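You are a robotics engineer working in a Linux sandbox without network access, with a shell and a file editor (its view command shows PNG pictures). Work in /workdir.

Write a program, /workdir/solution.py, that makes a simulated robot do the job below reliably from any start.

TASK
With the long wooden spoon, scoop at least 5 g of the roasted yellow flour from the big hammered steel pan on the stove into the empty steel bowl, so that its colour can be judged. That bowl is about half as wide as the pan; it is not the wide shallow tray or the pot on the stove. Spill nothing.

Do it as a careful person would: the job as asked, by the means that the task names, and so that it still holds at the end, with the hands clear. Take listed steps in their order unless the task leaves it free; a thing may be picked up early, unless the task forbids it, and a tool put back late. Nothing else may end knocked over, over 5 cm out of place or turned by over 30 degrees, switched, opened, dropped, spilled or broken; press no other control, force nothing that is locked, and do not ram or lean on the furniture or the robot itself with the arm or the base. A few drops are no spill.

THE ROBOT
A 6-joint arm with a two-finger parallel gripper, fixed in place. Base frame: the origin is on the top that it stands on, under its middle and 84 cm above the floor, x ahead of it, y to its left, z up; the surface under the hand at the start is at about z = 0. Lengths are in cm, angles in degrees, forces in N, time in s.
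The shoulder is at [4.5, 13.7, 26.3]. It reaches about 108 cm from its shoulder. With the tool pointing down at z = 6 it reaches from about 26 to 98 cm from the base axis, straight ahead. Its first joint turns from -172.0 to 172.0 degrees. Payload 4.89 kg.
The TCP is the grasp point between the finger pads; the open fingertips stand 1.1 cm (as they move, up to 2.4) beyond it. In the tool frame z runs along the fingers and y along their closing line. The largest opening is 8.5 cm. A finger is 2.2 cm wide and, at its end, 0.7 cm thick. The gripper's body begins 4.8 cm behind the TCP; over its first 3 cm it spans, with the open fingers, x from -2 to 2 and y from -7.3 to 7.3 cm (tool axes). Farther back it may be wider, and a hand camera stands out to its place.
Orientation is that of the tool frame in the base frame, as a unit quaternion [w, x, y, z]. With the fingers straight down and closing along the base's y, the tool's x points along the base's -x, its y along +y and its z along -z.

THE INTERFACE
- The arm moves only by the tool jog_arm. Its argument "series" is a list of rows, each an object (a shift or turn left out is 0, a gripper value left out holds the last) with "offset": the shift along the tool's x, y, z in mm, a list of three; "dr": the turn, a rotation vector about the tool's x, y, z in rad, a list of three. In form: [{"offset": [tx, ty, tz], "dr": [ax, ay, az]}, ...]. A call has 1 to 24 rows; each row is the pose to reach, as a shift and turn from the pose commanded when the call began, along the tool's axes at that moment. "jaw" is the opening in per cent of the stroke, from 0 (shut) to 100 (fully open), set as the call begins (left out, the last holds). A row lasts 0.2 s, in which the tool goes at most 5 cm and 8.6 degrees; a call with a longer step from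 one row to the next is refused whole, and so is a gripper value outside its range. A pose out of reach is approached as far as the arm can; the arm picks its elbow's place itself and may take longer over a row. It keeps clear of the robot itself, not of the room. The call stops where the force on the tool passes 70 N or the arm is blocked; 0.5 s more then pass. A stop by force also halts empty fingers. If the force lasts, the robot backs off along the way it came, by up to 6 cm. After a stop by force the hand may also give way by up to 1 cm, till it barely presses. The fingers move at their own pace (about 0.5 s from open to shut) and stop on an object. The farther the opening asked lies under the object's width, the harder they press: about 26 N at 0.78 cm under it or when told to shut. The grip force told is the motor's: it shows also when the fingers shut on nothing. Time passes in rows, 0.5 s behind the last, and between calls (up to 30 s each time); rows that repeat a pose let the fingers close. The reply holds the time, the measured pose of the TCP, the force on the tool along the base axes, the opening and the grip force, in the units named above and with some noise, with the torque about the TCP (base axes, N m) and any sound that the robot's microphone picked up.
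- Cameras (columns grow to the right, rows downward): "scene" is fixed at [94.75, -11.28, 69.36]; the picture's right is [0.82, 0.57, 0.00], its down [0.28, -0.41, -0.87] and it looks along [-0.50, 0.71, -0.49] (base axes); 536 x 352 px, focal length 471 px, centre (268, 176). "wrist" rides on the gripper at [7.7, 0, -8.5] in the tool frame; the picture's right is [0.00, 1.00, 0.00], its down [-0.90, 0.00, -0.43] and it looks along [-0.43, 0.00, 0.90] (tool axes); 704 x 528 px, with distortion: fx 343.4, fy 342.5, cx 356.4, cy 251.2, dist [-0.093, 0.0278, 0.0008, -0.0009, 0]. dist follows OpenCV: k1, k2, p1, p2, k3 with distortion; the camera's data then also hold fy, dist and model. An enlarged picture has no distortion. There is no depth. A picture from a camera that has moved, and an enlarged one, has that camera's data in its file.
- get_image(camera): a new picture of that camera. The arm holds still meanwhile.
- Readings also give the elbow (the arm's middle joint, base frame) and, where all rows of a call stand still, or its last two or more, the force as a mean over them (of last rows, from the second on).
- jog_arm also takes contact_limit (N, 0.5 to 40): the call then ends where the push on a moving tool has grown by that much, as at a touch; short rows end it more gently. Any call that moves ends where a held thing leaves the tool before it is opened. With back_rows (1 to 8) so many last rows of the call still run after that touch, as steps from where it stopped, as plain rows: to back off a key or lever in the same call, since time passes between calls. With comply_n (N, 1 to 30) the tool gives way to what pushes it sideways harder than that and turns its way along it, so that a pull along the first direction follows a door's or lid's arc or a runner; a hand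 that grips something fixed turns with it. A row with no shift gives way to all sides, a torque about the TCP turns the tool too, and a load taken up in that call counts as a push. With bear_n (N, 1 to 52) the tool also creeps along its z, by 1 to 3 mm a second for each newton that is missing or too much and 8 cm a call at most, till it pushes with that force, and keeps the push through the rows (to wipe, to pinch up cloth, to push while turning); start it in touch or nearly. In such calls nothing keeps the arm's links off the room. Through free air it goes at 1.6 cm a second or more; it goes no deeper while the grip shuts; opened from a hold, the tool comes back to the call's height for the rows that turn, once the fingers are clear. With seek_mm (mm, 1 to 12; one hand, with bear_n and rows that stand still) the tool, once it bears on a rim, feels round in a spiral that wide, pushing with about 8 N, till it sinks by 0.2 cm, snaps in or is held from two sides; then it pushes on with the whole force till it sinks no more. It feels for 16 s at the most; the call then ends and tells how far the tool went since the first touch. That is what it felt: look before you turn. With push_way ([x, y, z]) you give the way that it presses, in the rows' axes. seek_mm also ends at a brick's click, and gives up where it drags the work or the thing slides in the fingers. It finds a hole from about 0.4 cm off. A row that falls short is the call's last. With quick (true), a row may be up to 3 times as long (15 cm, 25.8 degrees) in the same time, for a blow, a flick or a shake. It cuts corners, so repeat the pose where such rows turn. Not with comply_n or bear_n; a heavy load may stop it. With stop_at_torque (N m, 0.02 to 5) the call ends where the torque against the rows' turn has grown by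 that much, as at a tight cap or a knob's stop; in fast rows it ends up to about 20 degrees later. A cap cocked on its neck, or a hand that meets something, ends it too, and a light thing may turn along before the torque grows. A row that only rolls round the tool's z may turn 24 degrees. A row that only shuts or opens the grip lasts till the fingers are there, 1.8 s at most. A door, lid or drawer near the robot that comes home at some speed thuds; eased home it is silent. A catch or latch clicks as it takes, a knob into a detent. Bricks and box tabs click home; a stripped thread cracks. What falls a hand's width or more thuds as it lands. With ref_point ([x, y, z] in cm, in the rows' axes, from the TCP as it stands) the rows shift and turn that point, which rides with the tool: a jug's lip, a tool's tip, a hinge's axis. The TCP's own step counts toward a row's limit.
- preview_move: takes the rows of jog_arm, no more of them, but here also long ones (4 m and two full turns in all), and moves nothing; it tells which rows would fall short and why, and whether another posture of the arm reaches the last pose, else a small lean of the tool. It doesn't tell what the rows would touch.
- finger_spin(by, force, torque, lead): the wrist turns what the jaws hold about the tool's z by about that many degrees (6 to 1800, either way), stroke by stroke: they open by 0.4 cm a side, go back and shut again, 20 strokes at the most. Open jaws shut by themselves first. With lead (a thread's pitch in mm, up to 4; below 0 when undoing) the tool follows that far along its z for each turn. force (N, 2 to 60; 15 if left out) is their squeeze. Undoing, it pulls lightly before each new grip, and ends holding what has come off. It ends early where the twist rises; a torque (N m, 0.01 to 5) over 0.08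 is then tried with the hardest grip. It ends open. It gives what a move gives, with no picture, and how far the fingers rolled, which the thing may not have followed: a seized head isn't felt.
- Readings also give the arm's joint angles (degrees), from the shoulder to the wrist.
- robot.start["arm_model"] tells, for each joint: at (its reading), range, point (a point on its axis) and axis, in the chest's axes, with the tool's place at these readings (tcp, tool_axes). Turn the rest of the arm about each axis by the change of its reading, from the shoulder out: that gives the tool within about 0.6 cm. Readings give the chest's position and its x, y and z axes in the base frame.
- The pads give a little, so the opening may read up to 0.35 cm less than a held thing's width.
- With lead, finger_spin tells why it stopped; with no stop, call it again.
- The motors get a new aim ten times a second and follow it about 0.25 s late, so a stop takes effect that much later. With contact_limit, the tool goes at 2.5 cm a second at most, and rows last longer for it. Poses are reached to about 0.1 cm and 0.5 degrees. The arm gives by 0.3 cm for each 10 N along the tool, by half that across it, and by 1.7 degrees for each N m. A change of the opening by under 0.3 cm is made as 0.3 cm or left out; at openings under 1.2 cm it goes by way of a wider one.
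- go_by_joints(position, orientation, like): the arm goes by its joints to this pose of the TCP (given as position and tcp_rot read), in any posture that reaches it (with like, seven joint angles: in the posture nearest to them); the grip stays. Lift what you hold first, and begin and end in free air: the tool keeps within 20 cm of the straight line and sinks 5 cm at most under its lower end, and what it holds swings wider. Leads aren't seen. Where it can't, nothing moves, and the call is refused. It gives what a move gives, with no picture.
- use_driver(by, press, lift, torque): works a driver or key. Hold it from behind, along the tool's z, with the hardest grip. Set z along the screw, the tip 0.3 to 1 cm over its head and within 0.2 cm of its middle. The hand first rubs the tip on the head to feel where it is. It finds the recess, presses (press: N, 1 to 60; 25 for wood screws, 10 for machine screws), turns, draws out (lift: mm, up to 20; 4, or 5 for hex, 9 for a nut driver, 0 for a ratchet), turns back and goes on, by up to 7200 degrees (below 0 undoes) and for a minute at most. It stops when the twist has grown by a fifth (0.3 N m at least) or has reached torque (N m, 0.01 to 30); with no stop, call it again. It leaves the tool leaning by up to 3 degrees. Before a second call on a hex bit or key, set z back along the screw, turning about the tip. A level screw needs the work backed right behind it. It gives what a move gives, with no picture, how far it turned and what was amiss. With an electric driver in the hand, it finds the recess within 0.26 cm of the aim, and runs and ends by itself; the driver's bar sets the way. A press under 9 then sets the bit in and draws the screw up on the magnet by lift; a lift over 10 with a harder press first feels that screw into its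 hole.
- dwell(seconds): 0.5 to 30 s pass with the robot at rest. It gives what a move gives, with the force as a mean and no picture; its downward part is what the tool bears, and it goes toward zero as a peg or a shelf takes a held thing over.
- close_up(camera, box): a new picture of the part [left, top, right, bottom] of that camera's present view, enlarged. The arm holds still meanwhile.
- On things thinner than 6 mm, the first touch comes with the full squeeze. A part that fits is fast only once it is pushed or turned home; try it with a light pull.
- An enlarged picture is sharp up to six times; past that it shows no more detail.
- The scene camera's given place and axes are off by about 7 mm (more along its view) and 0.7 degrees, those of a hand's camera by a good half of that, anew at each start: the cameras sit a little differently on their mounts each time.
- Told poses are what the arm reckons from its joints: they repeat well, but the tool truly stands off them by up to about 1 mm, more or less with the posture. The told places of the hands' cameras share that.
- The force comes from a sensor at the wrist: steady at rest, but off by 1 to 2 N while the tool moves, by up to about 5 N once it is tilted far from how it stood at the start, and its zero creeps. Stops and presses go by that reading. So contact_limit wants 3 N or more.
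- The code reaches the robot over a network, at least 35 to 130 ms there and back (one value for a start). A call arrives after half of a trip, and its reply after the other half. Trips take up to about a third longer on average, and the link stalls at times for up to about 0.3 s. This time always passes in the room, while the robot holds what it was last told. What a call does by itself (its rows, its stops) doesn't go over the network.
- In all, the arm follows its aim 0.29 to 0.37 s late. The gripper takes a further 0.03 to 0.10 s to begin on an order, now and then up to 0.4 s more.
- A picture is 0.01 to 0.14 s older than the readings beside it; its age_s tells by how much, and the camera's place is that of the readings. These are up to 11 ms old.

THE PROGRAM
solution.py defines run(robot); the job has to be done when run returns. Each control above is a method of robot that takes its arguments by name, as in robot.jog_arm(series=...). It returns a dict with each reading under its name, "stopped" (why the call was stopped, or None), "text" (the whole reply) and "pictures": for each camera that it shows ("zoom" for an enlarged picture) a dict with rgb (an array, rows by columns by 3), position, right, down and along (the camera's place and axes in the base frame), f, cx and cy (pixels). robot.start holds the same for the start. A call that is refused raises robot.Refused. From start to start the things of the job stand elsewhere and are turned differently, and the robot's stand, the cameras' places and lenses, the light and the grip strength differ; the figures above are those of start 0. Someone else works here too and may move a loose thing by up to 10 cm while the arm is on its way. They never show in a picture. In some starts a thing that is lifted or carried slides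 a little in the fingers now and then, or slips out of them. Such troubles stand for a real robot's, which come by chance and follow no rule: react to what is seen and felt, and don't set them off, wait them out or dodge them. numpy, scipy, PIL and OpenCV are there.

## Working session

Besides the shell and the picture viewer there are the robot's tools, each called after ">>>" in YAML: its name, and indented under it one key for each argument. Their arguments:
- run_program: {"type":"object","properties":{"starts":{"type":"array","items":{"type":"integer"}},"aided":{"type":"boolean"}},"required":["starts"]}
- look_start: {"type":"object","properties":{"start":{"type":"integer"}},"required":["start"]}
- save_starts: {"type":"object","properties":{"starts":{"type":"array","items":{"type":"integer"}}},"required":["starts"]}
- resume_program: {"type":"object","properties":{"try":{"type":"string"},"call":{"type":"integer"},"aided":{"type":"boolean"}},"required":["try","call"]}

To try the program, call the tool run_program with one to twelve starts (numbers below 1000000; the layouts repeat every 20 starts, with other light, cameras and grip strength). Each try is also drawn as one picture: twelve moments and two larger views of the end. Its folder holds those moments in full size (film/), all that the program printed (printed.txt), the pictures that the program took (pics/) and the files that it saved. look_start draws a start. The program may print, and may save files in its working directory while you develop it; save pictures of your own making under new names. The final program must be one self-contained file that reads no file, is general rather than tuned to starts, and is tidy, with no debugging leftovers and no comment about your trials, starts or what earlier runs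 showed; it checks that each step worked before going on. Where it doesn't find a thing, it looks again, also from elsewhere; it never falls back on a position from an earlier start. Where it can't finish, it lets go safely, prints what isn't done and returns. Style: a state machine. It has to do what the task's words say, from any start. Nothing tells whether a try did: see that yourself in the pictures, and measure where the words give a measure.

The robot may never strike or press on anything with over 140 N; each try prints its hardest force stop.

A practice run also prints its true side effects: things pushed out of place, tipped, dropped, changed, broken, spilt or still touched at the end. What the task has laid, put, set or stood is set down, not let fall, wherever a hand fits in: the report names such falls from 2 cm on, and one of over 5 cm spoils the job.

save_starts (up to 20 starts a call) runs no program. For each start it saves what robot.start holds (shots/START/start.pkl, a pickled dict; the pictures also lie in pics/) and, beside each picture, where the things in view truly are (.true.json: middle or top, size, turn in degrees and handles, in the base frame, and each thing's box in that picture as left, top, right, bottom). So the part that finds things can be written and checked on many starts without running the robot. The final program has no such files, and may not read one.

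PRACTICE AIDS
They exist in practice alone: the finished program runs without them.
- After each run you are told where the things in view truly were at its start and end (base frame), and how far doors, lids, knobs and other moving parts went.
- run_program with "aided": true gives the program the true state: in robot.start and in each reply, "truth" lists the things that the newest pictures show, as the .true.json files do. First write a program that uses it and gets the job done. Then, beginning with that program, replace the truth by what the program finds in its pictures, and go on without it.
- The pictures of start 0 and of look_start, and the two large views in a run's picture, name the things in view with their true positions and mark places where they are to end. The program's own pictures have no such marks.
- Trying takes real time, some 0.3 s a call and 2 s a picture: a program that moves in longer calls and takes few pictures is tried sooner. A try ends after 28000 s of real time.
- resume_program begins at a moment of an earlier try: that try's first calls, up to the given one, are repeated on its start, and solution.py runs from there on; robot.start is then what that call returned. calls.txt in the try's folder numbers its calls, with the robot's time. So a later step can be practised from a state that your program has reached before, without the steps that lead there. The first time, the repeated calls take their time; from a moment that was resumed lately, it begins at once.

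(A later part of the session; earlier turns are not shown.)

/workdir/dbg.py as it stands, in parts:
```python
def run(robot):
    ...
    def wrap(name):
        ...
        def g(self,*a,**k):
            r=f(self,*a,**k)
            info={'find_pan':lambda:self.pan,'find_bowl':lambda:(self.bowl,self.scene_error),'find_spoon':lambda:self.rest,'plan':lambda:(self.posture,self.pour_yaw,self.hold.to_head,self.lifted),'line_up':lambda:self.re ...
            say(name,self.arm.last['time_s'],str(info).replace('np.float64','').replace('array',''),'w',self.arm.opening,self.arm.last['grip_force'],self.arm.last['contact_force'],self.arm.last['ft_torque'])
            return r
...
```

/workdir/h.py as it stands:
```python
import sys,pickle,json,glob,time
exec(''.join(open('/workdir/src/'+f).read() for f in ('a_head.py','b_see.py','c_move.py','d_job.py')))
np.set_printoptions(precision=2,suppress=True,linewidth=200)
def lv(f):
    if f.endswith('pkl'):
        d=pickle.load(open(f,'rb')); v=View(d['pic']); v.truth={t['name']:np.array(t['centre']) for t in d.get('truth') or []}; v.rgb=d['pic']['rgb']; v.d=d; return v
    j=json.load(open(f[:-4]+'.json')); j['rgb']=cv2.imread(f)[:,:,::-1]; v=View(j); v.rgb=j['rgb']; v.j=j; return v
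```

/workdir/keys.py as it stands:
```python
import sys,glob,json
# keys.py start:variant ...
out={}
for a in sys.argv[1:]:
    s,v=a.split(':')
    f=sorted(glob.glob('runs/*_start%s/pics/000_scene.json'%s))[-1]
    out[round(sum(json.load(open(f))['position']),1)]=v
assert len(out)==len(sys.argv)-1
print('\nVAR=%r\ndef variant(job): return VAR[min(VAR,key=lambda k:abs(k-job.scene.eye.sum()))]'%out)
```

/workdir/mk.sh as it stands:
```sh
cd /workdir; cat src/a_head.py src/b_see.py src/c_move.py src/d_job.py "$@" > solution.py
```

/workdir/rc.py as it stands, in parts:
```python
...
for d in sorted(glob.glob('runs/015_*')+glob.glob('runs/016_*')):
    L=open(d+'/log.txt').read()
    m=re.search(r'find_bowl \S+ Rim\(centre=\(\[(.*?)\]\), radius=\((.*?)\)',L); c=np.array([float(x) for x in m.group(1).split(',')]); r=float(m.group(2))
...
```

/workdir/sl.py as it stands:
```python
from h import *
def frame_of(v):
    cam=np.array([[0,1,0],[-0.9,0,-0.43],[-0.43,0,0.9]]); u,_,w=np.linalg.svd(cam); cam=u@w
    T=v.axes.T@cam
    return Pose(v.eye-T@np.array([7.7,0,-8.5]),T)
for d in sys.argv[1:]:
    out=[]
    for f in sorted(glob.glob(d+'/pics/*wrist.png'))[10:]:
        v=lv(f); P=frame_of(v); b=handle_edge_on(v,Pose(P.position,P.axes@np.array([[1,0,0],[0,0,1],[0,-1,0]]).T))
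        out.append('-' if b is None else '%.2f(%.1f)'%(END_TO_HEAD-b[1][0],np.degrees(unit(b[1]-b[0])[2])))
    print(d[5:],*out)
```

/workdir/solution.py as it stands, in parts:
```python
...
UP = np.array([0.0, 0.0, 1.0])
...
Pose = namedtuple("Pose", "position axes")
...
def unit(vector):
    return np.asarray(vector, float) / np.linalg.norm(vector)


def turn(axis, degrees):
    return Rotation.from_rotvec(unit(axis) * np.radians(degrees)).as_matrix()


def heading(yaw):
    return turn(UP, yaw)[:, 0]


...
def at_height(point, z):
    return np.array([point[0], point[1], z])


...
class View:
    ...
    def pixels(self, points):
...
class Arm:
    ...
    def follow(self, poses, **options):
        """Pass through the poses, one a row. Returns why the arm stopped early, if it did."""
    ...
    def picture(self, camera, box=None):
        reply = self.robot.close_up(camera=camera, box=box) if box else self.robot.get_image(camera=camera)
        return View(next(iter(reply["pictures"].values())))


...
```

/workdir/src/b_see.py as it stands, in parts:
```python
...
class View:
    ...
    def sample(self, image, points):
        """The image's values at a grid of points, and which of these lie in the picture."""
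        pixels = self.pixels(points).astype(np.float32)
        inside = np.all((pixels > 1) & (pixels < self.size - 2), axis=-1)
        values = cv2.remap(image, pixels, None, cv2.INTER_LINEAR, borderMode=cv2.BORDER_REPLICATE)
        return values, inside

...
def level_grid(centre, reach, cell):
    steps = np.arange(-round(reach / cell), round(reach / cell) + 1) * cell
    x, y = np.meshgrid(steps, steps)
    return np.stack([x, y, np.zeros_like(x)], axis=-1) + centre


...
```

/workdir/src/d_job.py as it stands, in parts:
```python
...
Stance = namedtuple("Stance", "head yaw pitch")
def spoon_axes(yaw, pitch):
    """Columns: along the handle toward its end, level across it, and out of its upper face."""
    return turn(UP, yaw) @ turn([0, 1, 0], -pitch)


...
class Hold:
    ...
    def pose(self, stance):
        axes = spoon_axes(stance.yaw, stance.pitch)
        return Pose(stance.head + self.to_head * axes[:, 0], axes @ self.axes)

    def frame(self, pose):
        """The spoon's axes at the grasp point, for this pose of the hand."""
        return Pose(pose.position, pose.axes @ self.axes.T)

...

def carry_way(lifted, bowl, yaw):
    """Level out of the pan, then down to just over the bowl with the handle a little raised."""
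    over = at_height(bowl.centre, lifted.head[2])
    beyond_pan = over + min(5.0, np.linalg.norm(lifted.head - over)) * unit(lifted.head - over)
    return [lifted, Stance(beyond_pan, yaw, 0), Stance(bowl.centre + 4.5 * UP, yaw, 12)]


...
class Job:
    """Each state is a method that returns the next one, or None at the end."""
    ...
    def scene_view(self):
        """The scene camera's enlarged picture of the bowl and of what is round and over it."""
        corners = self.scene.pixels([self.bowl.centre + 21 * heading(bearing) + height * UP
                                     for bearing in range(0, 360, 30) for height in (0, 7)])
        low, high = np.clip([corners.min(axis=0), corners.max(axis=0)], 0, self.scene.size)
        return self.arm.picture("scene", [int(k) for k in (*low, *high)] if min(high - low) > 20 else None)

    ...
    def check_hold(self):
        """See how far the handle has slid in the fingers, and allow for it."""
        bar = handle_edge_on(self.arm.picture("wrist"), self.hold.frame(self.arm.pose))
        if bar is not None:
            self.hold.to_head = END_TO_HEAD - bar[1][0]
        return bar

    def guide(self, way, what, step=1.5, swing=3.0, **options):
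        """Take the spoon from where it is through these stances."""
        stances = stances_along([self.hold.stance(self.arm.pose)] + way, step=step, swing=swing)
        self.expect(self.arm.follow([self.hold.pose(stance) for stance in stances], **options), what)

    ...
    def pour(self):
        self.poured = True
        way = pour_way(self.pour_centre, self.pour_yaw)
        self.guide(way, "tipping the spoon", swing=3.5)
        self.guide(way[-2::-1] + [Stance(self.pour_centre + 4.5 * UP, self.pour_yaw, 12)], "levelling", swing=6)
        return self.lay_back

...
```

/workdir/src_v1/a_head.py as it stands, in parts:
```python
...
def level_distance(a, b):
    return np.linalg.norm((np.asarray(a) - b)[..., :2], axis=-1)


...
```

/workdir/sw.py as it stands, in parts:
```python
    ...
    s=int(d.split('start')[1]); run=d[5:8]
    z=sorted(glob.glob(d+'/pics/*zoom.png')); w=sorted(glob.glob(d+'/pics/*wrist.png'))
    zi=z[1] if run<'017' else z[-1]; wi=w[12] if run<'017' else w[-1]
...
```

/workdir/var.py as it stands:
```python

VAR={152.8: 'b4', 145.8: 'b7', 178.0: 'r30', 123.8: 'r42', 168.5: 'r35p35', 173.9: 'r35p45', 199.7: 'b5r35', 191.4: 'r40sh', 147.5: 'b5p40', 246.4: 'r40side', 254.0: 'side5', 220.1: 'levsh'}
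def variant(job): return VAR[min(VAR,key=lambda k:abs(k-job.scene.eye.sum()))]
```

View /workdir/v/a.png

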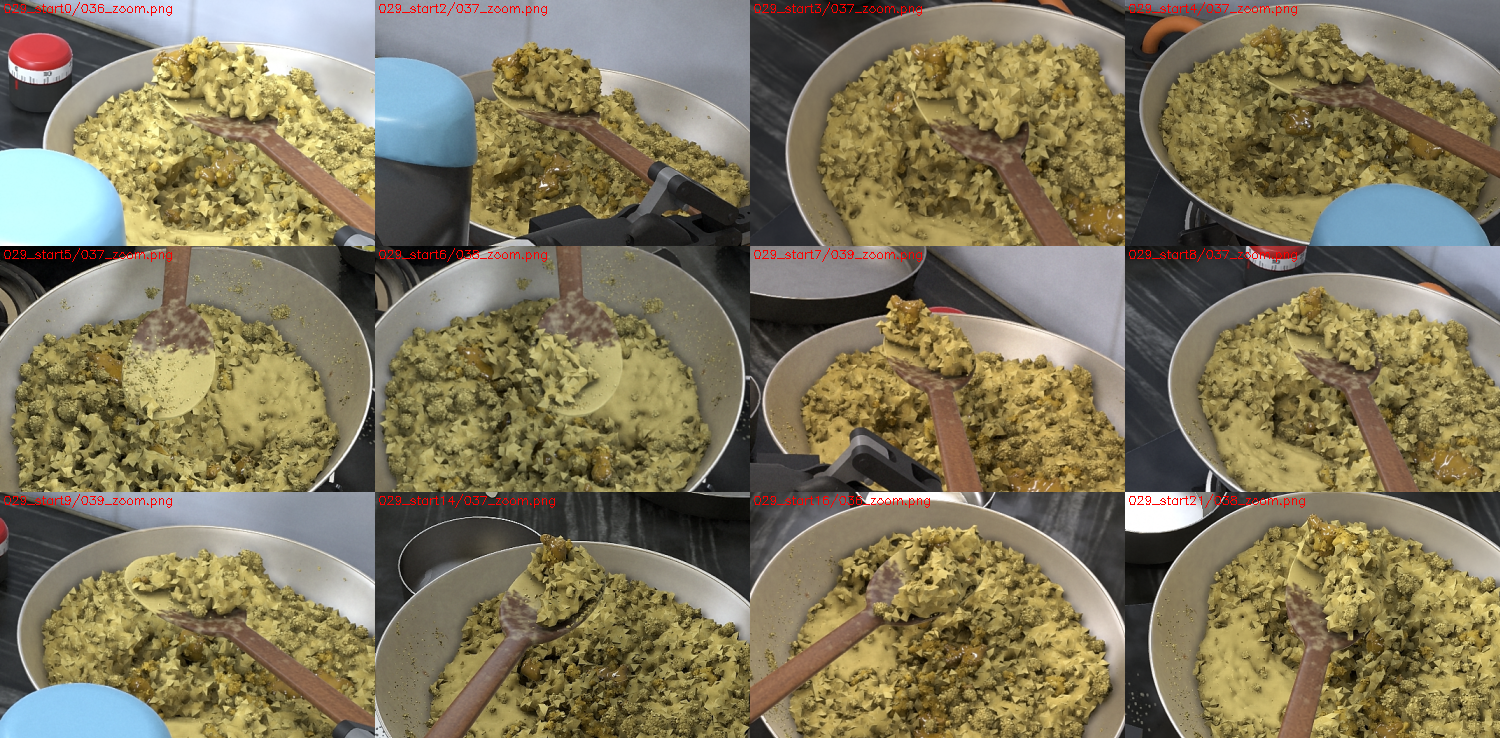

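```bash
cd /workdir && python3 sl.py runs/01[2-9]_* runs/02[0-8]_* 2>&1 | python3 -c "
import sys,re
for l in sys.stdin:
    t=l.split(); v=[float(x.split('(')[0]) for x in t[1:] if x!='-' and '(' in x]
    if v and max(v)-min(v)>0.22: print(l.strip())
"
```

```text
015_start22 20.60(-0.8) 21.32(-0.4) 21.24(0.5) 22.23(-0.9) 22.36(-3.2) - -
015_start24 20.51(-0.1) 20.53(0.3) 20.21(0.5) 20.25(0.0) 20.01(-1.9) - -
016_start40 20.55(-0.1) 20.55(-0.1) 20.49(1.1) 20.55(-0.2) 20.24(-2.1) - -
016_start41 20.58(-0.3) 20.59(-0.2) 20.53(0.4) 20.81(-0.3) 20.61(-2.1) - -
016_start42 20.62(-0.6) 20.62(-1.0) 20.00(-0.5) 20.57(-1.2) 20.44(-3.3) - -
016_start43 20.59(-0.4) 21.22(-0.8) 21.15(0.0) 20.59(-0.8) 20.41(-2.3) - -
016_start44 20.53(-0.4) 20.81(-1.1) 20.19(-0.1) 20.25(-0.9) 20.39(-4.5) - -
016_start45 20.50(0.4) 20.50(0.4) 20.04(1.3) 20.34(0.2) 20.14(-1.2) - -
016_start46 20.49(-0.2) 20.50(0.1) 20.46(1.2) 20.50(-0.0) 20.17(-2.2) - -
016_start49 20.48(-0.2) 20.48(-0.2) 20.40(0.7) 20.51(-0.3) 20.09(-2.2) - -
016_start50 20.48(-0.2) 20.90(-0.2) 20.84(0.2) 20.82(-0.2) 20.27(-1.9) - -
019_start1 20.66(-0.4) 20.68(-0.5) 20.39(-0.3) 20.41(-0.5) 20.39(-0.4) 19.92(-0.3) 19.75(-0.3) 19.75(-0.4) 19.75(-0.4) 19.75(-0.4)
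019_start22 20.62(-0.6) 20.64(-0.3) 20.58(0.0) 20.59(0.0) 20.59(0.0) 20.35(-0.0) 20.35(-0.1) 20.35(-0.0) 20.35(-0.0) 20.35(-0.1)
019_start24 20.50(-0.0) 20.51(0.1) 20.09(0.5) 20.09(0.7) 20.09(0.5) 20.09(0.4) 19.75(0.5) 19.75(0.4) 19.70(0.4) 19.70(0.4)
019_start42 20.62(-0.8) 20.62(-1.0) 20.00(-0.7) 20.00(-0.8) 19.78(-0.6) 19.78(-0.6) 19.58(-0.7) 19.32(-0.7) 19.32(-0.5) 19.32(-0.5)
019_start43 20.62(-0.5) 20.62(-0.6) 20.59(-0.2) 19.97(-0.2) 19.97(-0.4) 19.68(-0.2) 19.68(-0.2) 19.68(-0.3) 19.68(-0.3) 19.68(-0.2)
019_start44 20.46(-0.4) 20.25(-0.8) 20.32(-0.5) 20.32(-0.5) 20.05(-0.5) 19.83(-0.4) 19.61(-0.4) 19.60(-0.4) 19.42(-0.3) 19.42(-0.4)
019_start45 20.46(0.4) 20.46(0.3) 20.42(0.4) 20.45(0.1) 20.42(0.3) 20.27(-0.3) 20.25(0.3) 19.95(0.1) 19.45(0.4) 19.45(0.2)
019_start50 20.39(-0.2) 20.41(-0.1) 20.05(0.3) 19.82(0.2) 19.82(0.2) 19.83(0.2) 19.32(0.3) 19.32(0.2) 19.32(0.2) 19.32(0.2)
020_start1 20.66(-0.4) 20.66(-0.5) 20.64(-0.3) 21.18(-0.2) 21.17(-0.1) 21.71(0.0) 22.04(-0.3) 22.04(0.1) 22.00(-0.2) 22.04(0.1)
020_start22 20.62(-0.8) 20.64(-0.4) 20.59(0.0) 20.58(-0.6) 21.10(-0.7) 21.10(-0.6) 21.10(-0.7) 21.10(-0.7) 21.10(-0.7) 21.10(-0.7)
020_start24 20.50(-0.1) 20.73(0.2) 20.44(0.5) 20.44(0.4) 20.44(0.3) 20.44(0.2) 20.42(0.2) 20.44(0.3) 20.44(0.2) 20.44(0.4)
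020_start42 20.55(-0.7) 20.55(-0.9) 20.26(-0.9) 20.26(-1.2) 20.26(-1.1) 20.62(-1.1) 20.64(-1.1) 20.62(-1.0) 20.60(-1.2) 20.60(-1.1)
020_start43 20.57(-0.3) 20.59(-0.5) 20.55(-0.2) 21.36(-0.5) 21.98(-0.6) 22.15(-0.4) 22.15(-0.3) 22.15(-0.4) 22.72(-1.2) -
020_start44 20.51(-0.4) 20.51(-0.9) 20.37(-0.5) 20.75(-0.8) 20.75(-0.9) 20.75(-0.9) 20.75(-0.9) 20.75(-0.9) 20.75(-0.9) 20.75(-1.0)
020_start45 20.44(0.4) 20.53(0.1) 20.18(0.2) 20.48(0.4) 20.48(0.5) 20.48(0.5) 20.99(0.5) 20.96(0.4) 21.18(0.5) 21.16(0.6)
028_start22 20.62(-0.7) 20.62(-0.3) 21.32(-0.6) 21.26(0.2) 21.53(-0.8) 21.21(-3.1) - -
028_start42 20.60(-0.8) 20.64(-1.0) 20.56(-0.3) 20.69(-1.2) 20.55(-2.6) - - - - - 20.75(-1.1) 20.59(-0.9) 20.59(-1.1) 20.16(-0.5) 19.66(-1.1) 19.75(-2.8) - - - - - 20.75(-0.8) 20.60(-1.0) 20.60(-1.3) 19.80(-0.6) 20.12(-1.3) 20.25(0.7) - -
028_start43 20.57(-0.4) 20.57(-0.6) 20.62(0.2) 20.42(-0.0) 20.66(-0.7) 20.46(-2.1) - -
028_start46 20.48(-0.1) 20.48(0.1) 20.44(0.4) 20.48(-0.1) 20.03(-2.6) - - - - - 21.09(0.3) 20.42(-0.3) 20.42(0.0) 20.39(0.4) 20.42(-0.1) 20.42(-1.6) - - - - - 21.03(-0.0) 20.48(-0.5) 20.50(-0.1) 20.42(0.5) 20.50(-0.1) 20.75(-0.1) - -
028_start51 20.53(-0.3) 20.53(-0.4) 20.50(0.3) 20.53(-0.5) 20.28(-1.1) - - - - - 20.94(0.2) 20.59(-0.5) 20.59(-0.7) 20.55(-0.2) 20.59(-0.7) 20.56(-4.3) - -
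```

```bash
cd /workdir && python3 - <<'E'
import re
p='src/d_job.py'; s=open(p).read()
s=s.replace('''def carry_way(lifted, bowl, yaw):
    """Level out of the pan, then down to just over the bowl with the handle a little raised."""
    over = at_height(bowl.centre, lifted.head[2])
    beyond_pan = over + min(5.0, np.linalg.norm(lifted.head - over)) * unit(lifted.head - over)
    return [lifted, Stance(beyond_pan, yaw, 0), Stance(bowl.centre + 4.5 * UP, yaw, 12)]
''','''def hovering(centre, yaw):
    """Just over the bowl whose rim has that centre, with the handle a little raised."""
    return Stance(centre + 2 * heading(yaw) + 3.5 * UP, yaw, 12)


def carry_way(lifted, bowl, yaw):
    """Level out of the pan, then down to the bowl."""
    over = at_height(bowl.centre, lifted.head[2])
    beyond_pan = over + min(5.0, np.linalg.norm(lifted.head - over)) * unit(lifted.head - over)
    return [lifted, Stance(beyond_pan, yaw, 0), hovering(bowl.centre, yaw)]
''')
s=s.replace('[Stance(self.pour_centre + 4.5 * UP, self.pour_yaw, 12)]','[hovering(self.pour_centre, self.pour_yaw)]')
open(p,'w').write(s)
s=open('dbg.py').read().replace("'aim':lambda:self.pour_centre-self.bowl.centre","'aim':lambda:None if self.pour_centre is None else self.pour_centre-self.bowl.centre"); open('dbg.py','w').write(s)
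E
cat > ex18.py <<'E'

import pickle
_scoop,_aim,_sv,_en=Job.scoop,Job.aim,Job.scene_view,Job.enough_flour
def scoop(self):
    V=variant(self)
    if self.scoops or V=='full': return _scoop(self)
    print(V); R,Pi=map(float,V.split('p'))
    head,yaw,pitch=self.rest
    self.guide([Stance(head + 0.8 * UP, yaw, pitch)], "raising the spoon off the rim", step=0.2)
    side=self.hold.axes[1,2]
    def P(w):
        s=Stance(head+w[0]*UP,yaw,w[1]); p=self.hold.pose(s)
        return Pose(p.position,turn(spoon_axes(yaw,w[1])[:,0],-side*w[2])@p.axes)
    cur=np.array([0.8,pitch,0.]); poses=[]
    for w in [(3,Pi,R),(7.5,Pi,R),(7.5,11,0),(self.lifted.head[2]-head[2],0,0)]:
        w=np.array(w,float); d=w-cur
        n=int(max(abs(d[0])/0.6,abs(d[1])/2.5,abs(d[2])/4))+1
        poses+=[P(cur+d*(k+1)/n) for k in range(n)]; cur=w
    self.arm.follow(poses); self.scoops+=1
    self.check_hold()
    return self.carry
def aim(self):
    v=self.scene_view()
    pickle.dump((self.hold.frame(self.arm.pose)._asdict(),self.scene_error,self.hold.to_head,self.bowl._asdict(),v.__dict__),open('hover%d.pkl'%self.scoops,'wb'))
    return _aim(self)
def enough(self,views):
    ok=_en(self,views)
    c=self.bowl.centre; v=views[-1]; p=v.pixels(at_height(c,1)); self.arm.picture('wrist',[int(p[0]-70),int(p[1]-60),int(p[0]+70),int(p[1]+60)])
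    return ok
Job.scoop,Job.aim,Job.enough_flour=scoop,aim,enough
E
python3 keys.py 0:35p55 2:35p45 3:35p55 4:35p47 6:35p45 7:35p50 8:35p43 14:35p58 16:35p48 21:35p60 > var.py && bash mk.sh var.py ex18.py dbg.py && python3 -c "import ast;ast.parse(open('/workdir/solution.py').read())"
```

```text
(no output)
```

>>> run_program:
  starts: [0,2,3,4,6,7,8,14,16,21]

```text
start 0: the program ran to its end; ended at 390 s after 216 calls; force stops 0; side effects: none; picture: runs/030_start0/film.png
truly, at the start (base frame, cm): wooden spoon middle [72.8, 48.3, 18.8], turned -26.0 degrees; hammered steel kadhai pan middle [65.0, 55.0, 16.1], turned 0.0 degrees; large steel bowl middle [35.0, 46.0, 3.0], turned 0.0 degrees; steel almond bowl middle [41.5, 21.5, 2.0], turned 0.0 degrees; pot tongs handle middle [64.1, 31.0, 1.3], turned to -6.0 degrees (shut -6.0, open 35.0); steel pot tongs middle [62.8, 28.6, 1.6], turned -119.0 degrees; steel cashew bowl middle [30.5, 22.0, 2.0], turned 0.0 degrees
truly, at the end (base frame, cm): wooden spoon middle [73.1, 49.0, 19.3], turned -18.0 degrees; hammered steel kadhai pan middle [65.0, 55.0, 16.1], turned 0.0 degrees; large steel bowl middle [35.0, 46.0, 3.0], turned 0.0 degrees; left gas knob middle [81.7, 37.7, 4.9], turned to -0.0 degrees (shut 0.0, open 180.0); black pan support middle [64.7, 54.2, 10.3], turned 36.0 degrees; middle gas knob middle [92.6, 37.7, 4.9], turned to -0.0 degrees (shut 0.0, open 180.0); small black tempering pan middle [103.8, 45.5, 11.8], turned -52.0 degrees; steel ghee spoon middle [87.0, 21.1, 3.5], turned -50.0 degrees; steel ghee bowl middle [85.3, 23.9, 2.4], turned 0.0 degrees; steel pot middle [93.5, 67.7, 16.8], turned 0.0 degrees; steel pot tongs middle [62.8, 28.6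, 1.6], turned -119.0 degrees; pot tongs handle middle [64.1, 31.0, 1.3], turned to -6.0 degrees (shut -6.0, open 35.0); middle brass burner middle [91.2, 65.7, 10.3], turned 0.0 degrees
truly, parts that move: pot tongs handle turns from -6 (shut) to 35 (open) degrees: -6 at the start, -6 to -6 on the way, -6 at the end; left gas knob turns from 0 (shut) to 180 (open) degrees: -0 at the start, -0 to -0 on the way, -0 at the end; dial turns from 0 (shut) to 355 (open) degrees: 0 at the start, 0 to 0 on the way, 0 at the end; middle gas knob turns from 0 (shut) to 180 (open) degrees: -0 at the start, -0 to -0 on the way, -0 at the end; right gas knob turns from 0 (shut) to 180 (open) degrees: -0 at the start, -0 to -0 on the way, -0 at the end; lighter plunger slides from 0 (shut) to 14 (open) mm: -0 at the start, -0 to -0 on the way, -0 at the end
35p55
flour covers 0 cm2 of the bowl's floor
flour covers 16 cm2 of the bowl's floor
flour covers 17 cm2 of the bowl's floor
flour covers 15 cm2 of the bowl's floor
not done: the flour is not known to be in the bowl (there is too little flour in the bowl)

start 2: the program ran to its end; ended at 381 s after 216 calls; force stops 0; side effects: none; picture: runs/030_start2/film.png
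truly, at the start (base frame, cm): wooden spoon middle [72.8, 48.3, 18.8], turned -26.0 degrees; hammered steel kadhai pan middle [65.0, 55.0, 16.1], turned 0.0 degrees; large steel bowl middle [35.0, 46.0, 3.0], turned 0.0 degrees
truly, at the end (base frame, cm): wooden spoon middle [73.3, 49.2, 19.3], turned -18.0 degrees; hammered steel kadhai pan middle [65.0, 55.0, 16.1], turned 0.0 degrees; large steel bowl middle [35.0, 46.0, 3.0], turned 0.0 degrees; left gas knob middle [81.7, 37.7, 4.9], turned to -0.0 degrees (shut 0.0, open 180.0); left brass burner middle [64.7, 54.2, 10.3], turned 0.0 degrees; black pan support middle [64.7, 54.2, 10.3], turned 36.0 degrees; middle gas knob middle [92.6, 37.7, 4.9], turned to -0.0 degrees (shut 0.0, open 180.0); small black tempering pan middle [103.8, 45.5, 11.8], turned -52.0 degrees; steel ghee spoon middle [87.0, 21.1, 3.5], turned -50.0 degrees; steel ghee bowl middle [85.3, 23.9, 2.4], turned 0.0 degrees; steel pot middle [93.5, 67.7, 16.8], turned 0.0 degrees; steel pot tongs middle [62.8, 28.6, 1.6], turned -119.0 degrees; pot tongs handle middle [64.1, 31.0, 1.3], turned to -6.0 degrees (shut -6.0, open 35.0); middle brass burner middle [91.2, 65.7, 10.3], turned 0.0 degrees; black pan support middle [91.2, 65.7, 10.4], turned 40.0 degrees
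truly, parts that move: dial turns from 0 (shut) to 355 (open) degrees: 0 at the start, 0 to 0 on the way, 0 at the end; left gas knob turns from 0 (shut) to 180 (open) degrees: -0 at the start, -0 to -0 on the way, -0 at the end; middle gas knob turns from 0 (shut) to 180 (open) degrees: -0 at the start, -0 to -0 on the way, -0 at the end; pot tongs handle turns from -6 (shut) to 35 (open) degrees: -6 at the start, -6 to -6 on the way, -6 at the end; right gas knob turns from 0 (shut) to 180 (open) degrees: -0 at the start, -0 to -0 on the way, -0 at the end
35p45
flour covers 5 cm2 of the bowl's floor
flour covers 16 cm2 of the bowl's floor
flour covers 17 cm2 of the bowl's floor
flour covers 16 cm2 of the bowl's floor
not done: the flour is not known to be in the bowl (there is too little flour in the bowl)

start 3: the program ran to its end; ended at 162 s after 96 calls; force stops 0; side effects: none; picture: runs/030_start3/film.png
truly, at the start (base frame, cm): wooden spoon middle [67.8, 48.3, 18.8], turned -26.0 degrees; hammered steel kadhai pan middle [60.0, 55.0, 16.1], turned 0.0 degrees; large steel bowl middle [30.0, 46.0, 3.0], turned 0.0 degrees; big steel spoon middle [-1.0, 44.3, 0.2], turned 12.0 degrees; steel sugar bowl middle [-4.0, 25.0, 3.1], turned 0.0 degrees; wide steel mixing tray middle [1.0, 74.0, 2.0], turned 0.0 degrees; steel raisin bowl middle [14.5, 21.0, 2.0], turned 0.0 degrees
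truly, at the end (base frame, cm): wooden spoon middle [68.3, 48.5, 19.4], turned -21.0 degrees; hammered steel kadhai pan middle [60.0, 55.0, 16.1], turned 0.0 degrees; large steel bowl middle [30.0, 46.0, 3.0], turned 0.0 degrees; black pan support middle [59.7, 54.2, 10.3], turned 36.0 degrees; steel almond bowl middle [36.5, 21.5, 2.0], turned 0.0 degrees; steel cashew bowl middle [25.5, 22.0, 2.0], turned 0.0 degrees
truly, parts that move: left gas knob turns from 0 (shut) to 180 (open) degrees: -0 at the start, -0 to -0 on the way, -0 at the end; middle gas knob turns from 0 (shut) to 180 (open) degrees: -0 at the start, -0 to -0 on the way, -0 at the end; pot tongs handle turns from -6 (shut) to 35 (open) degrees: -6 at the start, -6 to -6 on the way, -6 at the end; dial turns from 0 (shut) to 355 (open) degrees: 0 at the start, 0 to 0 on the way, 0 at the end; right gas knob turns from 0 (shut) to 180 (open) degrees: -0 at the start, -0 to -0 on the way, -0 at the end; lighter plunger slides from 0 (shut) to 14 (open) mm: -0 at the start, -0 to -0 on the way, -0 at the end
35p55
flour covers 0 cm2 of the bowl's floor
flour covers 26 cm2 of the bowl's floor

start 4: the program ran to its end; ended at 382 s after 216 calls; force stops 0; side effects: none; picture: runs/030_start4/film.png
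truly, at the start (base frame, cm): wooden spoon middle [67.8, 48.3, 18.8], turned -26.0 degrees; hammered steel kadhai pan middle [60.0, 55.0, 16.1], turned 0.0 degrees; large steel bowl middle [30.0, 46.0, 3.0], turned 0.0 degrees; black pan support middle [59.7, 54.2, 10.3], turned 36.0 degrees; steel almond bowl middle [36.5, 21.5, 2.0], turned 0.0 degrees
truly, at the end (base frame, cm): wooden spoon middle [68.8, 50.1, 19.4], turned -17.0 degrees; hammered steel kadhai pan middle [60.3, 55.6, 16.1], turned 11.0 degrees; large steel bowl middle [30.0, 46.0, 3.0], turned 0.0 degrees; left gas knob middle [76.7, 37.7, 4.9], turned to -0.0 degrees (shut 0.0, open 180.0); black pan support middle [59.7, 54.2, 10.3], turned 36.0 degrees; middle gas knob middle [87.6, 37.7, 4.9], turned to -0.0 degrees (shut 0.0, open 180.0); small black tempering pan middle [98.8, 45.5, 11.8], turned -52.0 degrees; steel pot middle [88.5, 67.7, 16.8], turned 0.0 degrees; steel ghee spoon middle [82.0, 21.1, 3.5], turned -50.0 degrees; steel ghee bowl middle [80.3, 23.9, 2.4], turned 0.0 degrees; middle brass burner middle [86.2, 65.7, 10.3], turned 0.0 degrees; black pan support middle [86.2, 65.7, 10.4], turned 40.0 degrees; right gas knob middle [98.8, 37.7, 4.9], turned to -0.0 degrees (shut 0.0, open 180.0); steel pot tongs middle [57.8, 28.6, 1.6], turned -119.0 degrees; pot tongs handle middle [59.1, 31.0, 1.3], turned to -6.0 degrees (shut -6.0, open 35.0)
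truly, parts that move: left gas knob turns from 0 (shut) to 180 (open) degrees: -0 at the start, -0 to -0 on the way, -0 at the end; dial turns from 0 (shut) to 355 (open) degrees: 0 at the start, 0 to 0 on the way, 0 at the end; middle gas knob turns from 0 (shut) to 180 (open) degrees: -0 at the start, -0 to -0 on the way, -0 at the end; pot tongs handle turns from -6 (shut) to 35 (open) degrees: -6 at the start, -6 to -6 on the way, -6 at the end; right gas knob turns from 0 (shut) to 180 (open) degrees: -0 at the start, -0 to -0 on the way, -0 at the end; lighter plunger slides from 0 (shut) to 14 (open) mm: -0 at the start, -0 to -0 on the way, -0 at the end
35p47
flour covers 0 cm2 of the bowl's floor
flour covers 3 cm2 of the bowl's floor
flour covers 5 cm2 of the bowl's floor
flour covers 4 cm2 of the bowl's floor
not done: the flour is not known to be in the bowl (there is too little flour in the bowl)

start 6: the program ran to its end; ended at 160 s after 96 calls; force stops 0; side effects: none; picture: runs/030_start6/film.png
truly, at the start (base frame, cm): wooden spoon middle [72.8, 48.3, 18.8], turned -26.0 degrees; hammered steel kadhai pan middle [65.0, 55.0, 16.1], turned 0.0 degrees; large steel bowl middle [35.0, 46.0, 3.0], turned 0.0 degrees; steel cashew bowl middle [30.5, 22.0, 2.0], turned 0.0 degrees; steel almond bowl middle [41.5, 21.5, 2.0], turned 0.0 degrees; steel raisin bowl middle [19.5, 21.0, 2.0], turned 0.0 degrees
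truly, at the end (base frame, cm): wooden spoon middle [72.8, 48.2, 19.3], turned -23.0 degrees; hammered steel kadhai pan middle [65.0, 55.0, 16.1], turned 0.0 degrees; large steel bowl middle [35.0, 46.0, 3.0], turned 0.0 degrees; black pan support middle [64.7, 54.2, 10.3], turned 36.0 degrees
truly, parts that move: pot tongs handle turns from -6 (shut) to 35 (open) degrees: -6 at the start, -6 to -6 on the way, -6 at the end; left gas knob turns from 0 (shut) to 180 (open) degrees: -0 at the start, -0 to -0 on the way, -0 at the end; dial turns from 0 (shut) to 355 (open) degrees: 0 at the start, 0 to 0 on the way, 0 at the end; middle gas knob turns from 0 (shut) to 180 (open) degrees: -0 at the start, -0 to -0 on the way, -0 at the end; right gas knob turns from 0 (shut) to 180 (open) degrees: -0 at the start, -0 to -0 on the way, -0 at the end; lighter plunger slides from 0 (shut) to 14 (open) mm: -0 at the start, -0 to -0 on the way, -0 at the end
35p45
flour covers 6 cm2 of the bowl's floor
flour covers 22 cm2 of the bowl's floor

start 7: the program ran to its end; ended at 166 s after 96 calls; force stops 0; side effects: none; picture: runs/030_start7/film.png
truly, at the start (base frame, cm): wooden spoon middle [72.8, 48.3, 18.8], turned -26.0 degrees; hammered steel kadhai pan middle [65.0, 55.0, 16.1], turned 0.0 degrees; large steel bowl middle [35.0, 46.0, 3.0], turned 0.0 degrees; steel almond bowl middle [41.5, 21.5, 2.0], turned 0.0 degrees; steel cashew bowl middle [30.5, 22.0, 2.0], turned 0.0 degrees
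truly, at the end (base frame, cm): wooden spoon middle [73.1, 48.5, 19.4], turned -22.0 degrees; hammered steel kadhai pan middle [65.0, 55.0, 16.1], turned 0.0 degrees; large steel bowl middle [35.0, 46.0, 3.0], turned 0.0 degrees; black pan support middle [64.7, 54.2, 10.3], turned 36.0 degrees
truly, parts that move: pot tongs handle turns from -6 (shut) to 35 (open) degrees: -6 at the start, -6 to -6 on the way, -6 at the end; dial turns from 0 (shut) to 355 (open) degrees: 0 at the start, 0 to 0 on the way, 0 at the end; left gas knob turns from 0 (shut) to 180 (open) degrees: -0 at the start, -0 to -0 on the way, -0 at the end; middle gas knob turns from 0 (shut) to 180 (open) degrees: -0 at the start, -0 to -0 on the way, -0 at the end; right gas knob turns from 0 (shut) to 180 (open) degrees: -0 at the start, -0 to -0 on the way, -0 at the end; lighter plunger slides from 0 (shut) to 14 (open) mm: -0 at the start, -0 to -0 on the way, -0 at the end
35p50
flour covers 0 cm2 of the bowl's floor
flour covers 21 cm2 of the bowl's floor

start 8: the program ran to its end; ended at 165 s after 95 calls; force stops 0; side effects: none; picture: runs/030_start8/film.png
truly, at the start (base frame, cm): wooden spoon middle [72.8, 48.3, 18.8], turned -26.0 degrees; hammered steel kadhai pan middle [65.0, 55.0, 16.1], turned 0.0 degrees; large steel bowl middle [35.0, 46.0, 3.0], turned 0.0 degrees
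truly, at the end (base frame, cm): wooden spoon middle [73.3, 48.1, 19.5], turned -24.0 degrees; hammered steel kadhai pan middle [65.0, 55.0, 16.1], turned 0.0 degrees; large steel bowl middle [35.0, 46.0, 3.0], turned 0.0 degrees; black pan support middle [64.7, 54.2, 10.3], turned 36.0 degrees; steel almond bowl middle [41.5, 21.5, 2.0], turned 0.0 degrees; steel cashew bowl middle [30.5, 22.0, 2.0], turned 0.0 degrees
truly, parts that move: left gas knob turns from 0 (shut) to 180 (open) degrees: -0 at the start, -0 to -0 on the way, -0 at the end; pot tongs handle turns from -6 (shut) to 35 (open) degrees: -6 at the start, -6 to -6 on the way, -6 at the end; dial turns from 0 (shut) to 355 (open) degrees: 0 at the start, 0 to 0 on the way, 0 at the end; middle gas knob turns from 0 (shut) to 180 (open) degrees: -0 at the start, -0 to -0 on the way, -0 at the end; right gas knob turns from 0 (shut) to 180 (open) degrees: -0 at the start, -0 to -0 on the way, -0 at the end; lighter plunger slides from 0 (shut) to 14 (open) mm: -0 at the start, -0 to -0 on the way, -0 at the end
35p43
flour covers 8 cm2 of the bowl's floor
flour covers 23 cm2 of the bowl's floor

start 14: the program ran to its end; ended at 162 s after 95 calls; force stops 0; side effects: none; picture: runs/030_start14/film.png
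truly, at the start (base frame, cm): wooden spoon middle [72.8, 48.3, 18.8], turned -26.0 degrees; hammered steel kadhai pan middle [65.0, 55.0, 16.1], turned 0.0 degrees; large steel bowl middle [35.0, 46.0, 3.0], turned 0.0 degrees; big steel spoon middle [4.0, 44.3, 0.2], turned 12.0 degrees
truly, at the end (base frame, cm): wooden spoon middle [73.3, 48.6, 19.4], turned -19.0 degrees; hammered steel kadhai pan middle [65.0, 55.0, 16.1], turned 0.0 degrees; large steel bowl middle [35.0, 46.0, 3.0], turned 0.0 degrees; dial middle [32.0, 77.0, 4.8], turned to 0.0 degrees (shut 0.0, open 355.0); black pan support middle [64.7, 54.2, 10.3], turned 36.0 degrees; kitchen timer middle [32.0, 77.0, 1.7], turned -12.0 degrees
truly, parts that move: pot tongs handle turns from -6 (shut) to 35 (open) degrees: -6 at the start, -6 to -6 on the way, -6 at the end; left gas knob turns from 0 (shut) to 180 (open) degrees: -0 at the start, -0 to -0 on the way, -0 at the end; dial turns from 0 (shut) to 355 (open) degrees: 0 at the start, 0 to 0 on the way, 0 at the end; middle gas knob turns from 0 (shut) to 180 (open) degrees: -0 at the start, -0 to -0 on the way, -0 at the end; right gas knob turns from 0 (shut) to 180 (open) degrees: -0 at the start, -0 to -0 on the way, -0 at the end; lighter plunger slides from 0 (shut) to 14 (open) mm: -0 at the start, -0 to -0 on the way, -0 at the end
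35p58
flour covers 0 cm2 of the bowl's floor
flour covers 28 cm2 of the bowl's floor

start 16: the program ran to its end; ended at 237 s after 137 calls; force stops 0; side effects: none; picture: runs/030_start16/film.png
truly, at the start (base frame, cm): wooden spoon middle [72.8, 48.3, 18.8], turned -26.0 degrees; hammered steel kadhai pan middle [65.0, 55.0, 16.1], turned 0.0 degrees; large steel bowl middle [35.0, 46.0, 3.0], turned 0.0 degrees; steel almond bowl middle [41.5, 21.5, 2.0], turned 0.0 degrees; steel cashew bowl middle [30.5, 22.0, 2.0], turned 0.0 degrees
truly, at the end (base frame, cm): wooden spoon middle [73.3, 48.2, 19.5], turned -26.0 degrees; hammered steel kadhai pan middle [65.0, 55.0, 16.1], turned 0.0 degrees; large steel bowl middle [35.0, 46.0, 3.0], turned 0.0 degrees; dial middle [32.0, 77.0, 4.8], turned to 0.0 degrees (shut 0.0, open 355.0)
truly, parts that move: left gas knob turns from 0 (shut) to 180 (open) degrees: -0 at the start, -0 to -0 on the way, -0 at the end; pot tongs handle turns from -6 (shut) to 35 (open) degrees: -6 at the start, -6 to -6 on the way, -6 at the end; middle gas knob turns from 0 (shut) to 180 (open) degrees: -0 at the start, -0 to -0 on the way, -0 at the end; dial turns from 0 (shut) to 355 (open) degrees: 0 at the start, 0 to 0 on the way, 0 at the end; right gas knob turns from 0 (shut) to 180 (open) degrees: -0 at the start, -0 to -0 on the way, -0 at the end; lighter plunger slides from 0 (shut) to 14 (open) mm: -0 at the start, -0 to -0 on the way, -0 at the end
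35p48
flour covers 0 cm2 of the bowl's floor
flour covers 12 cm2 of the bowl's floor
flour covers 29 cm2 of the bowl's floor

start 21: the program ran to its end; ended at 401 s after 218 calls; force stops 0; side effects: none; picture: runs/030_start21/film.png
truly, at the start (base frame, cm): wooden spoon middle [62.8, 48.3, 18.8], turned -26.0 degrees; hammered steel kadhai pan middle [55.0, 55.0, 16.1], turned 0.0 degrees; large steel bowl middle [25.0, 46.0, 3.0], turned 0.0 degrees; steel almond bowl middle [31.5, 21.5, 2.0], turned 0.0 degrees; pot tongs handle middle [54.1, 31.0, 1.3], turned to -6.0 degrees (shut -6.0, open 35.0); steel pot tongs middle [52.8, 28.6, 1.6], turned -119.0 degrees
truly, at the end (base frame, cm): wooden spoon middle [63.4, 49.1, 19.3], turned -17.0 degrees; hammered steel kadhai pan middle [55.0, 55.0, 16.1], turned 0.0 degrees; large steel bowl middle [25.0, 46.0, 3.0], turned 0.0 degrees; left gas knob middle [71.7, 37.7, 4.9], turned to -0.0 degrees (shut 0.0, open 180.0); black pan support middle [54.7, 54.2, 10.3], turned 36.0 degrees; middle gas knob middle [82.6, 37.7, 4.9], turned to -0.0 degrees (shut 0.0, open 180.0); small black tempering pan middle [93.8, 45.5, 11.8], turned -52.0 degrees; steel pot middle [83.5, 67.7, 16.8], turned 0.0 degrees; steel ghee spoon middle [77.0, 21.1, 3.5], turned -50.0 degrees; steel ghee bowl middle [75.3, 23.9, 2.4], turned 0.0 degrees; steel pot tongs middle [52.8, 28.6, 1.6], turned -119.0 degrees; pot tongs handle middle [54.1, 31.0, 1.3], turned to -6.0 degrees (shut -6.0, open 35.0); middle brass burner middle [81.2, 65.7, 10.3], turned 0.0 degrees; black pan support middle [81.2, 65.7, 10.4], turned 40.0 degrees; right gas knob middle [93.8, 37.7, 4.9], turned to -0.0 degrees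 (shut 0.0, open 180.0)
truly, parts that move: pot tongs handle turns from -6 (shut) to 35 (open) degrees: -6 at the start, -6 to -6 on the way, -6 at the end; left gas knob turns from 0 (shut) to 180 (open) degrees: -0 at the start, -0 to -0 on the way, -0 at the end; dial turns from 0 (shut) to 355 (open) degrees: 0 at the start, 0 to 0 on the way, 0 at the end; middle gas knob turns from 0 (shut) to 180 (open) degrees: -0 at the start, -0 to -0 on the way, -0 at the end; right gas knob turns from 0 (shut) to 180 (open) degrees: -0 at the start, -0 to -0 on the way, -0 at the end; lighter plunger slides from 0 (shut) to 14 (open) mm: -0 at the start, -0 to -0 on the way, -0 at the end
35p60
flour covers 0 cm2 of the bowl's floor
flour covers 9 cm2 of the bowl's floor
flour covers 7 cm2 of the bowl's floor
flour covers 6 cm2 of the bowl's floor
not done: the flour is not known to be in the bowl (there is too little flour in the bowl)
```

```bash
cd /workdir && ls runs/030_start4/pics | grep png | tr '\n' ' '; grep -E "^(find_spoon|line_up|scoop|STOP|>>|find_pan)" runs/030_start4/log.txt | cut -c1-200;  grep -E "^(find_spoon|line_up|scoop|STOP|>>|find_pan)" runs/030_start21/log.txt | cut -c1-200; cat > pp.py <<'E'
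import sys,glob
from h import *
# top-down rectified views of the pan from each round
rows=[]
for d in sys.argv[1:]:
    L=open(d+'/log.txt').readline(); import re
    c=np.array([float(x) for x in re.findall(r'centre=\(\[([^\]]*)\]',L)[0].split(',')])
    ims=[];last=-99
    for f in sorted(glob.glob(d+'/pics/*wrist.png')):
        n=int(f.split('/')[-1][:3]); v=lv(f)
        if v.eye[2]>45 and level_distance(v.eye,c)<9 and n>12 and n-last>15:
            last=n; g=level_grid(at_height(c,16),17,0.1)[::-1]
            im=np.ascontiguousarray(v.sample(np.ascontiguousarray(v.rgb),g)[0][:,:,::-1]); cv2.putText(im,d[-7:]+' %d'%n,(3,12),0,0.45,(0,0,255),1); ims.append(im)
    ims=(ims+[np.zeros_like(ims[0])]*4)[:4]; rows.append(np.hstack(ims))
cv2.imwrite('v/a.png',np.vstack(rows))
E
python3 pp.py runs/030_start4 runs/030_start21 runs/030_start0
```

```text
000_scene.png 000_wrist.png 001_scene.png 003_wrist.png 005_wrist.png 008_wrist.png 010_wrist.png 012_wrist.png 013_zoom.png 016_wrist.png 019_wrist.png 021_wrist.png 026_wrist.png 031_wrist.png 036_wrist.png 039_zoom.png 040_wrist.png 041_zoom.png 046_wrist.png 053_wrist.png 060_wrist.png 063_wrist.png 064_zoom.png 065_zoom.png 067_wrist.png 070_wrist.png 072_wrist.png 077_wrist.png 082_wrist.png 089_wrist.png 091_zoom.png 092_wrist.png 093_zoom.png 099_wrist.png 105_wrist.png 112_wrist.png 114_wrist.png 115_zoom.png 116_zoom.png 118_wrist.png 120_wrist.png 123_wrist.png 127_wrist.png 132_wrist.png 138_wrist.png 140_zoom.png 141_wrist.png 142_zoom.png 147_wrist.png 153_wrist.png 160_wrist.png 162_wrist.png 163_zoom.png 164_zoom.png 166_wrist.png 168_wrist.png 170_wrist.png 175_wrist.png 179_wrist.png 186_wrist.png 188_zoom.png 189_wrist.png 190_zoom.png 195_wrist.png 200_wrist.png 207_wrist.png 209_wrist.png 210_zoom.png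 211_zoom.png 213_wrist.png 215_wrist.png 217_wrist.png 222_wrist.png 226_wrist.png 232_wrist.png 234_zoom.png 235_wrist.png 236_zoom.png 241_wrist.png 246_wrist.png 252_zoom.png find_pan 4.6 Rim(centre=([59.88, 55.3 , 19.96]), radius=(13.930521269762561), support=(0.95)) w 8.53 0.1 [0.0, 0.7, 0.6] [-0.13, 0.0, 0.05]
find_spoon 22.0 Stance(head=([58.03, 53.43, 14.55]), yaw=(-26.470731483699147), pitch=(22.40670038670951)) w 8.53 0.1 [-0.5, 0.6, 0.3] [-0.08, -0.05, -0.02]
line_up 29.5 Stance(head=([57.84, 53.53, 14.28]), yaw=(-26.470731483699204), pitch=(21.84766632625177)) w 4.25 0.1 [-0.2, -0.9, 1.1] [-0.11, 0.03, 0.07]
scoop 48.3  w 0.68 21.7 [0.1, -0.6, 0.6] [-0.13, -0.01, 0.08]
find_spoon 93.4 Stance(head=([57.78, 53.32, 16.19]), yaw=(-24.483456574549475), pitch=(16.45889970167562)) w 8.53 0.1 [0.0, -0.1, 0.3] [0.0, 0.01, 0.0]
line_up 100.9 Stance(head=([57.52, 53.44, 15.96]), yaw=(-24.483456574549447), pitch=(15.625114096374986)) w 4.2 0.0 [0.3, -1.1, 1.4] [-0.15, 0.03, 0.12]
scoop 124.3  w 0.68 21.4 [0.4, -0.5, 0.2] [-0.09, -0.05, 0.12]
find_spoon 168.8 Stance(head=([57.67, 53.12, 16.8 ]), yaw=(-21.26618891001848), pitch=(14.134549832594445)) w 8.47 0.1 [-0.2, 0.1, 0.5] [-0.05, -0.02, 0.0]
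line_up 176.2 Stance(head=([57.43, 53.21, 16.62]), yaw=(-21.266188910018474), pitch=(13.246843005668337)) w 4.25 0.1 [-0.1, -0.8, 1.5] [-0.17, 0.04, 0.06]
scoop 199.8  w 0.68 21.7 [-0.1, -1.0, 0.3] [-0.1, -0.04, 0.06]
find_spoon 243.9 Stance(head=([57.77, 53.51, 17.34]), yaw=(-19.83560758480056), pitch=(12.30982339905129)) w 8.53 0.1 [-0.3, 0.2, 0.3] [-0.04, -0.03, -0.01]
line_up 251.3 Stance(head=([57.4 , 53.64, 17.03]), yaw=(-19.83560758480059), pitch=(11.555856977522101)) w 4.25 0.1 [0.3, -0.4, 1.4] [-0.16, 0.02, 0.1]
scoop 274.7  w 0.68 21.4 [0.3, -0.4, 0.5] [-0.12, -0.05, 0.08]
find_spoon 320.0 Stance(head=([58.04, 53.8 , 17.18]), yaw=(-18.392344322025327), pitch=(12.631335997375206)) w 8.53 0.0 [-0.5, 0.7, 0.7] [-0.13, -0.07, 0.0]
line_up 327.5 Stance(head=([57.75, 53.9 , 17.01]), yaw=(-18.392344322025387), pitch=(11.74333019816169)) w 4.33 0.0 [-0.3, -0.9, 1.7] [-0.2, 0.03, 0.01]
scoop 350.9  w 0.68 21.7 [-0.1, -0.4, 0.5] [-0.11, -0.05, 0.02]
find_pan 7.2 Rim(centre=([55.11, 54.94, 20.04]), radius=(14.125421663768803), support=(0.9611111111111111)) w 8.52 0.0 [0.2, -0.2, 0.2] [0.03, 0.03, 0.01]
find_spoon 25.0 Stance(head=([53.17, 53.01, 14.65]), yaw=(-26.21417409857282), pitch=(22.263014013202614)) w 8.52 0.0 [-0.2, -0.1, 0.1] [0.01, -0.01, 0.01]
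line_up 33.5 Stance(head=([52.85, 53.17, 14.59]), yaw=(-26.214174098572805), pitch=(21.940347337931136)) w 4.28 0.0 [-1.6, -1.7, 1.8] [-0.3, 0.06, 0.0]
scoop 55.3  w 0.68 19.3 [-1.3, -1.3, 1.7] [-0.35, 0.06, 0.01]
find_spoon 101.9 Stance(head=([53.19, 52.56, 16.2 ]), yaw=(-24.94837587903275), pitch=(16.751343098346965)) w 8.48 0.0 [0.0, -0.2, 0.5] [0.0, 0.01, 0.01]
line_up 109.4 Stance(head=([52.78, 52.76, 16.37]), yaw=(-24.948375879032707), pitch=(16.110437687699154)) w 4.24 0.2 [-1.3, -1.5, 2.5] [-0.37, 0.1, 0.03]
scoop 133.3  w 0.68 19.4 [-1.2, -1.8, 1.1] [-0.29, 0.0, 0.03]
find_spoon 179.4 Stance(head=([52.89, 52.42, 16.64]), yaw=(-22.637110600266386), pitch=(14.800997385277995)) w 8.52 0.0 [-0.3, 0.3, 0.3] [-0.04, -0.03, -0.01]
line_up 187.2 Stance(head=([52.45, 52.6 , 16.84]), yaw=(-22.637110600266382), pitch=(13.921548093743457)) w 4.28 0.0 [-1.6, -1.2, 1.8] [-0.29, 0.06, -0.06]
scoop 211.0  w 0.68 19.9 [-1.4, -1.1, 0.7] [-0.21, -0.01, -0.06]
find_spoon 257.7 Stance(head=([52.83, 52.46, 16.63]), yaw=(-19.834244280048424), pitch=(15.035719377371356)) w 8.52 0.2 [0.3, 0.2, 0.1] [-0.03, 0.05, 0.0]
line_up 265.3 Stance(head=([52.45, 52.59, 16.71]), yaw=(-19.83424428004838), pitch=(14.173944884788998)) w 4.24 0.0 [-1.7, -1.6, 2.0] [-0.3, 0.07, -0.06]
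scoop 289.1  w 0.68 19.9 [-1.3, -1.4, 0.9] [-0.23, -0.01, -0.05]
find_spoon 336.2 Stance(head=([52.96, 52.45, 16.47]), yaw=(-18.166405243636362), pitch=(15.08755688352594)) w 8.52 0.1 [-0.1, 0.2, 0.4] [-0.06, 0.0, -0.01]
line_up 344.8 Stance(head=([52.52, 52.59, 16.72]), yaw=(-18.16640524363632), pitch=(14.09005547399855)) w 4.24 0.1 [-1.6, -1.1, 1.9] [-0.3, 0.06, -0.08]
scoop 368.6  w 0.68 19.9 [-1.8, -1.1, 1.2] [-0.28, 0.01, -0.13]
```

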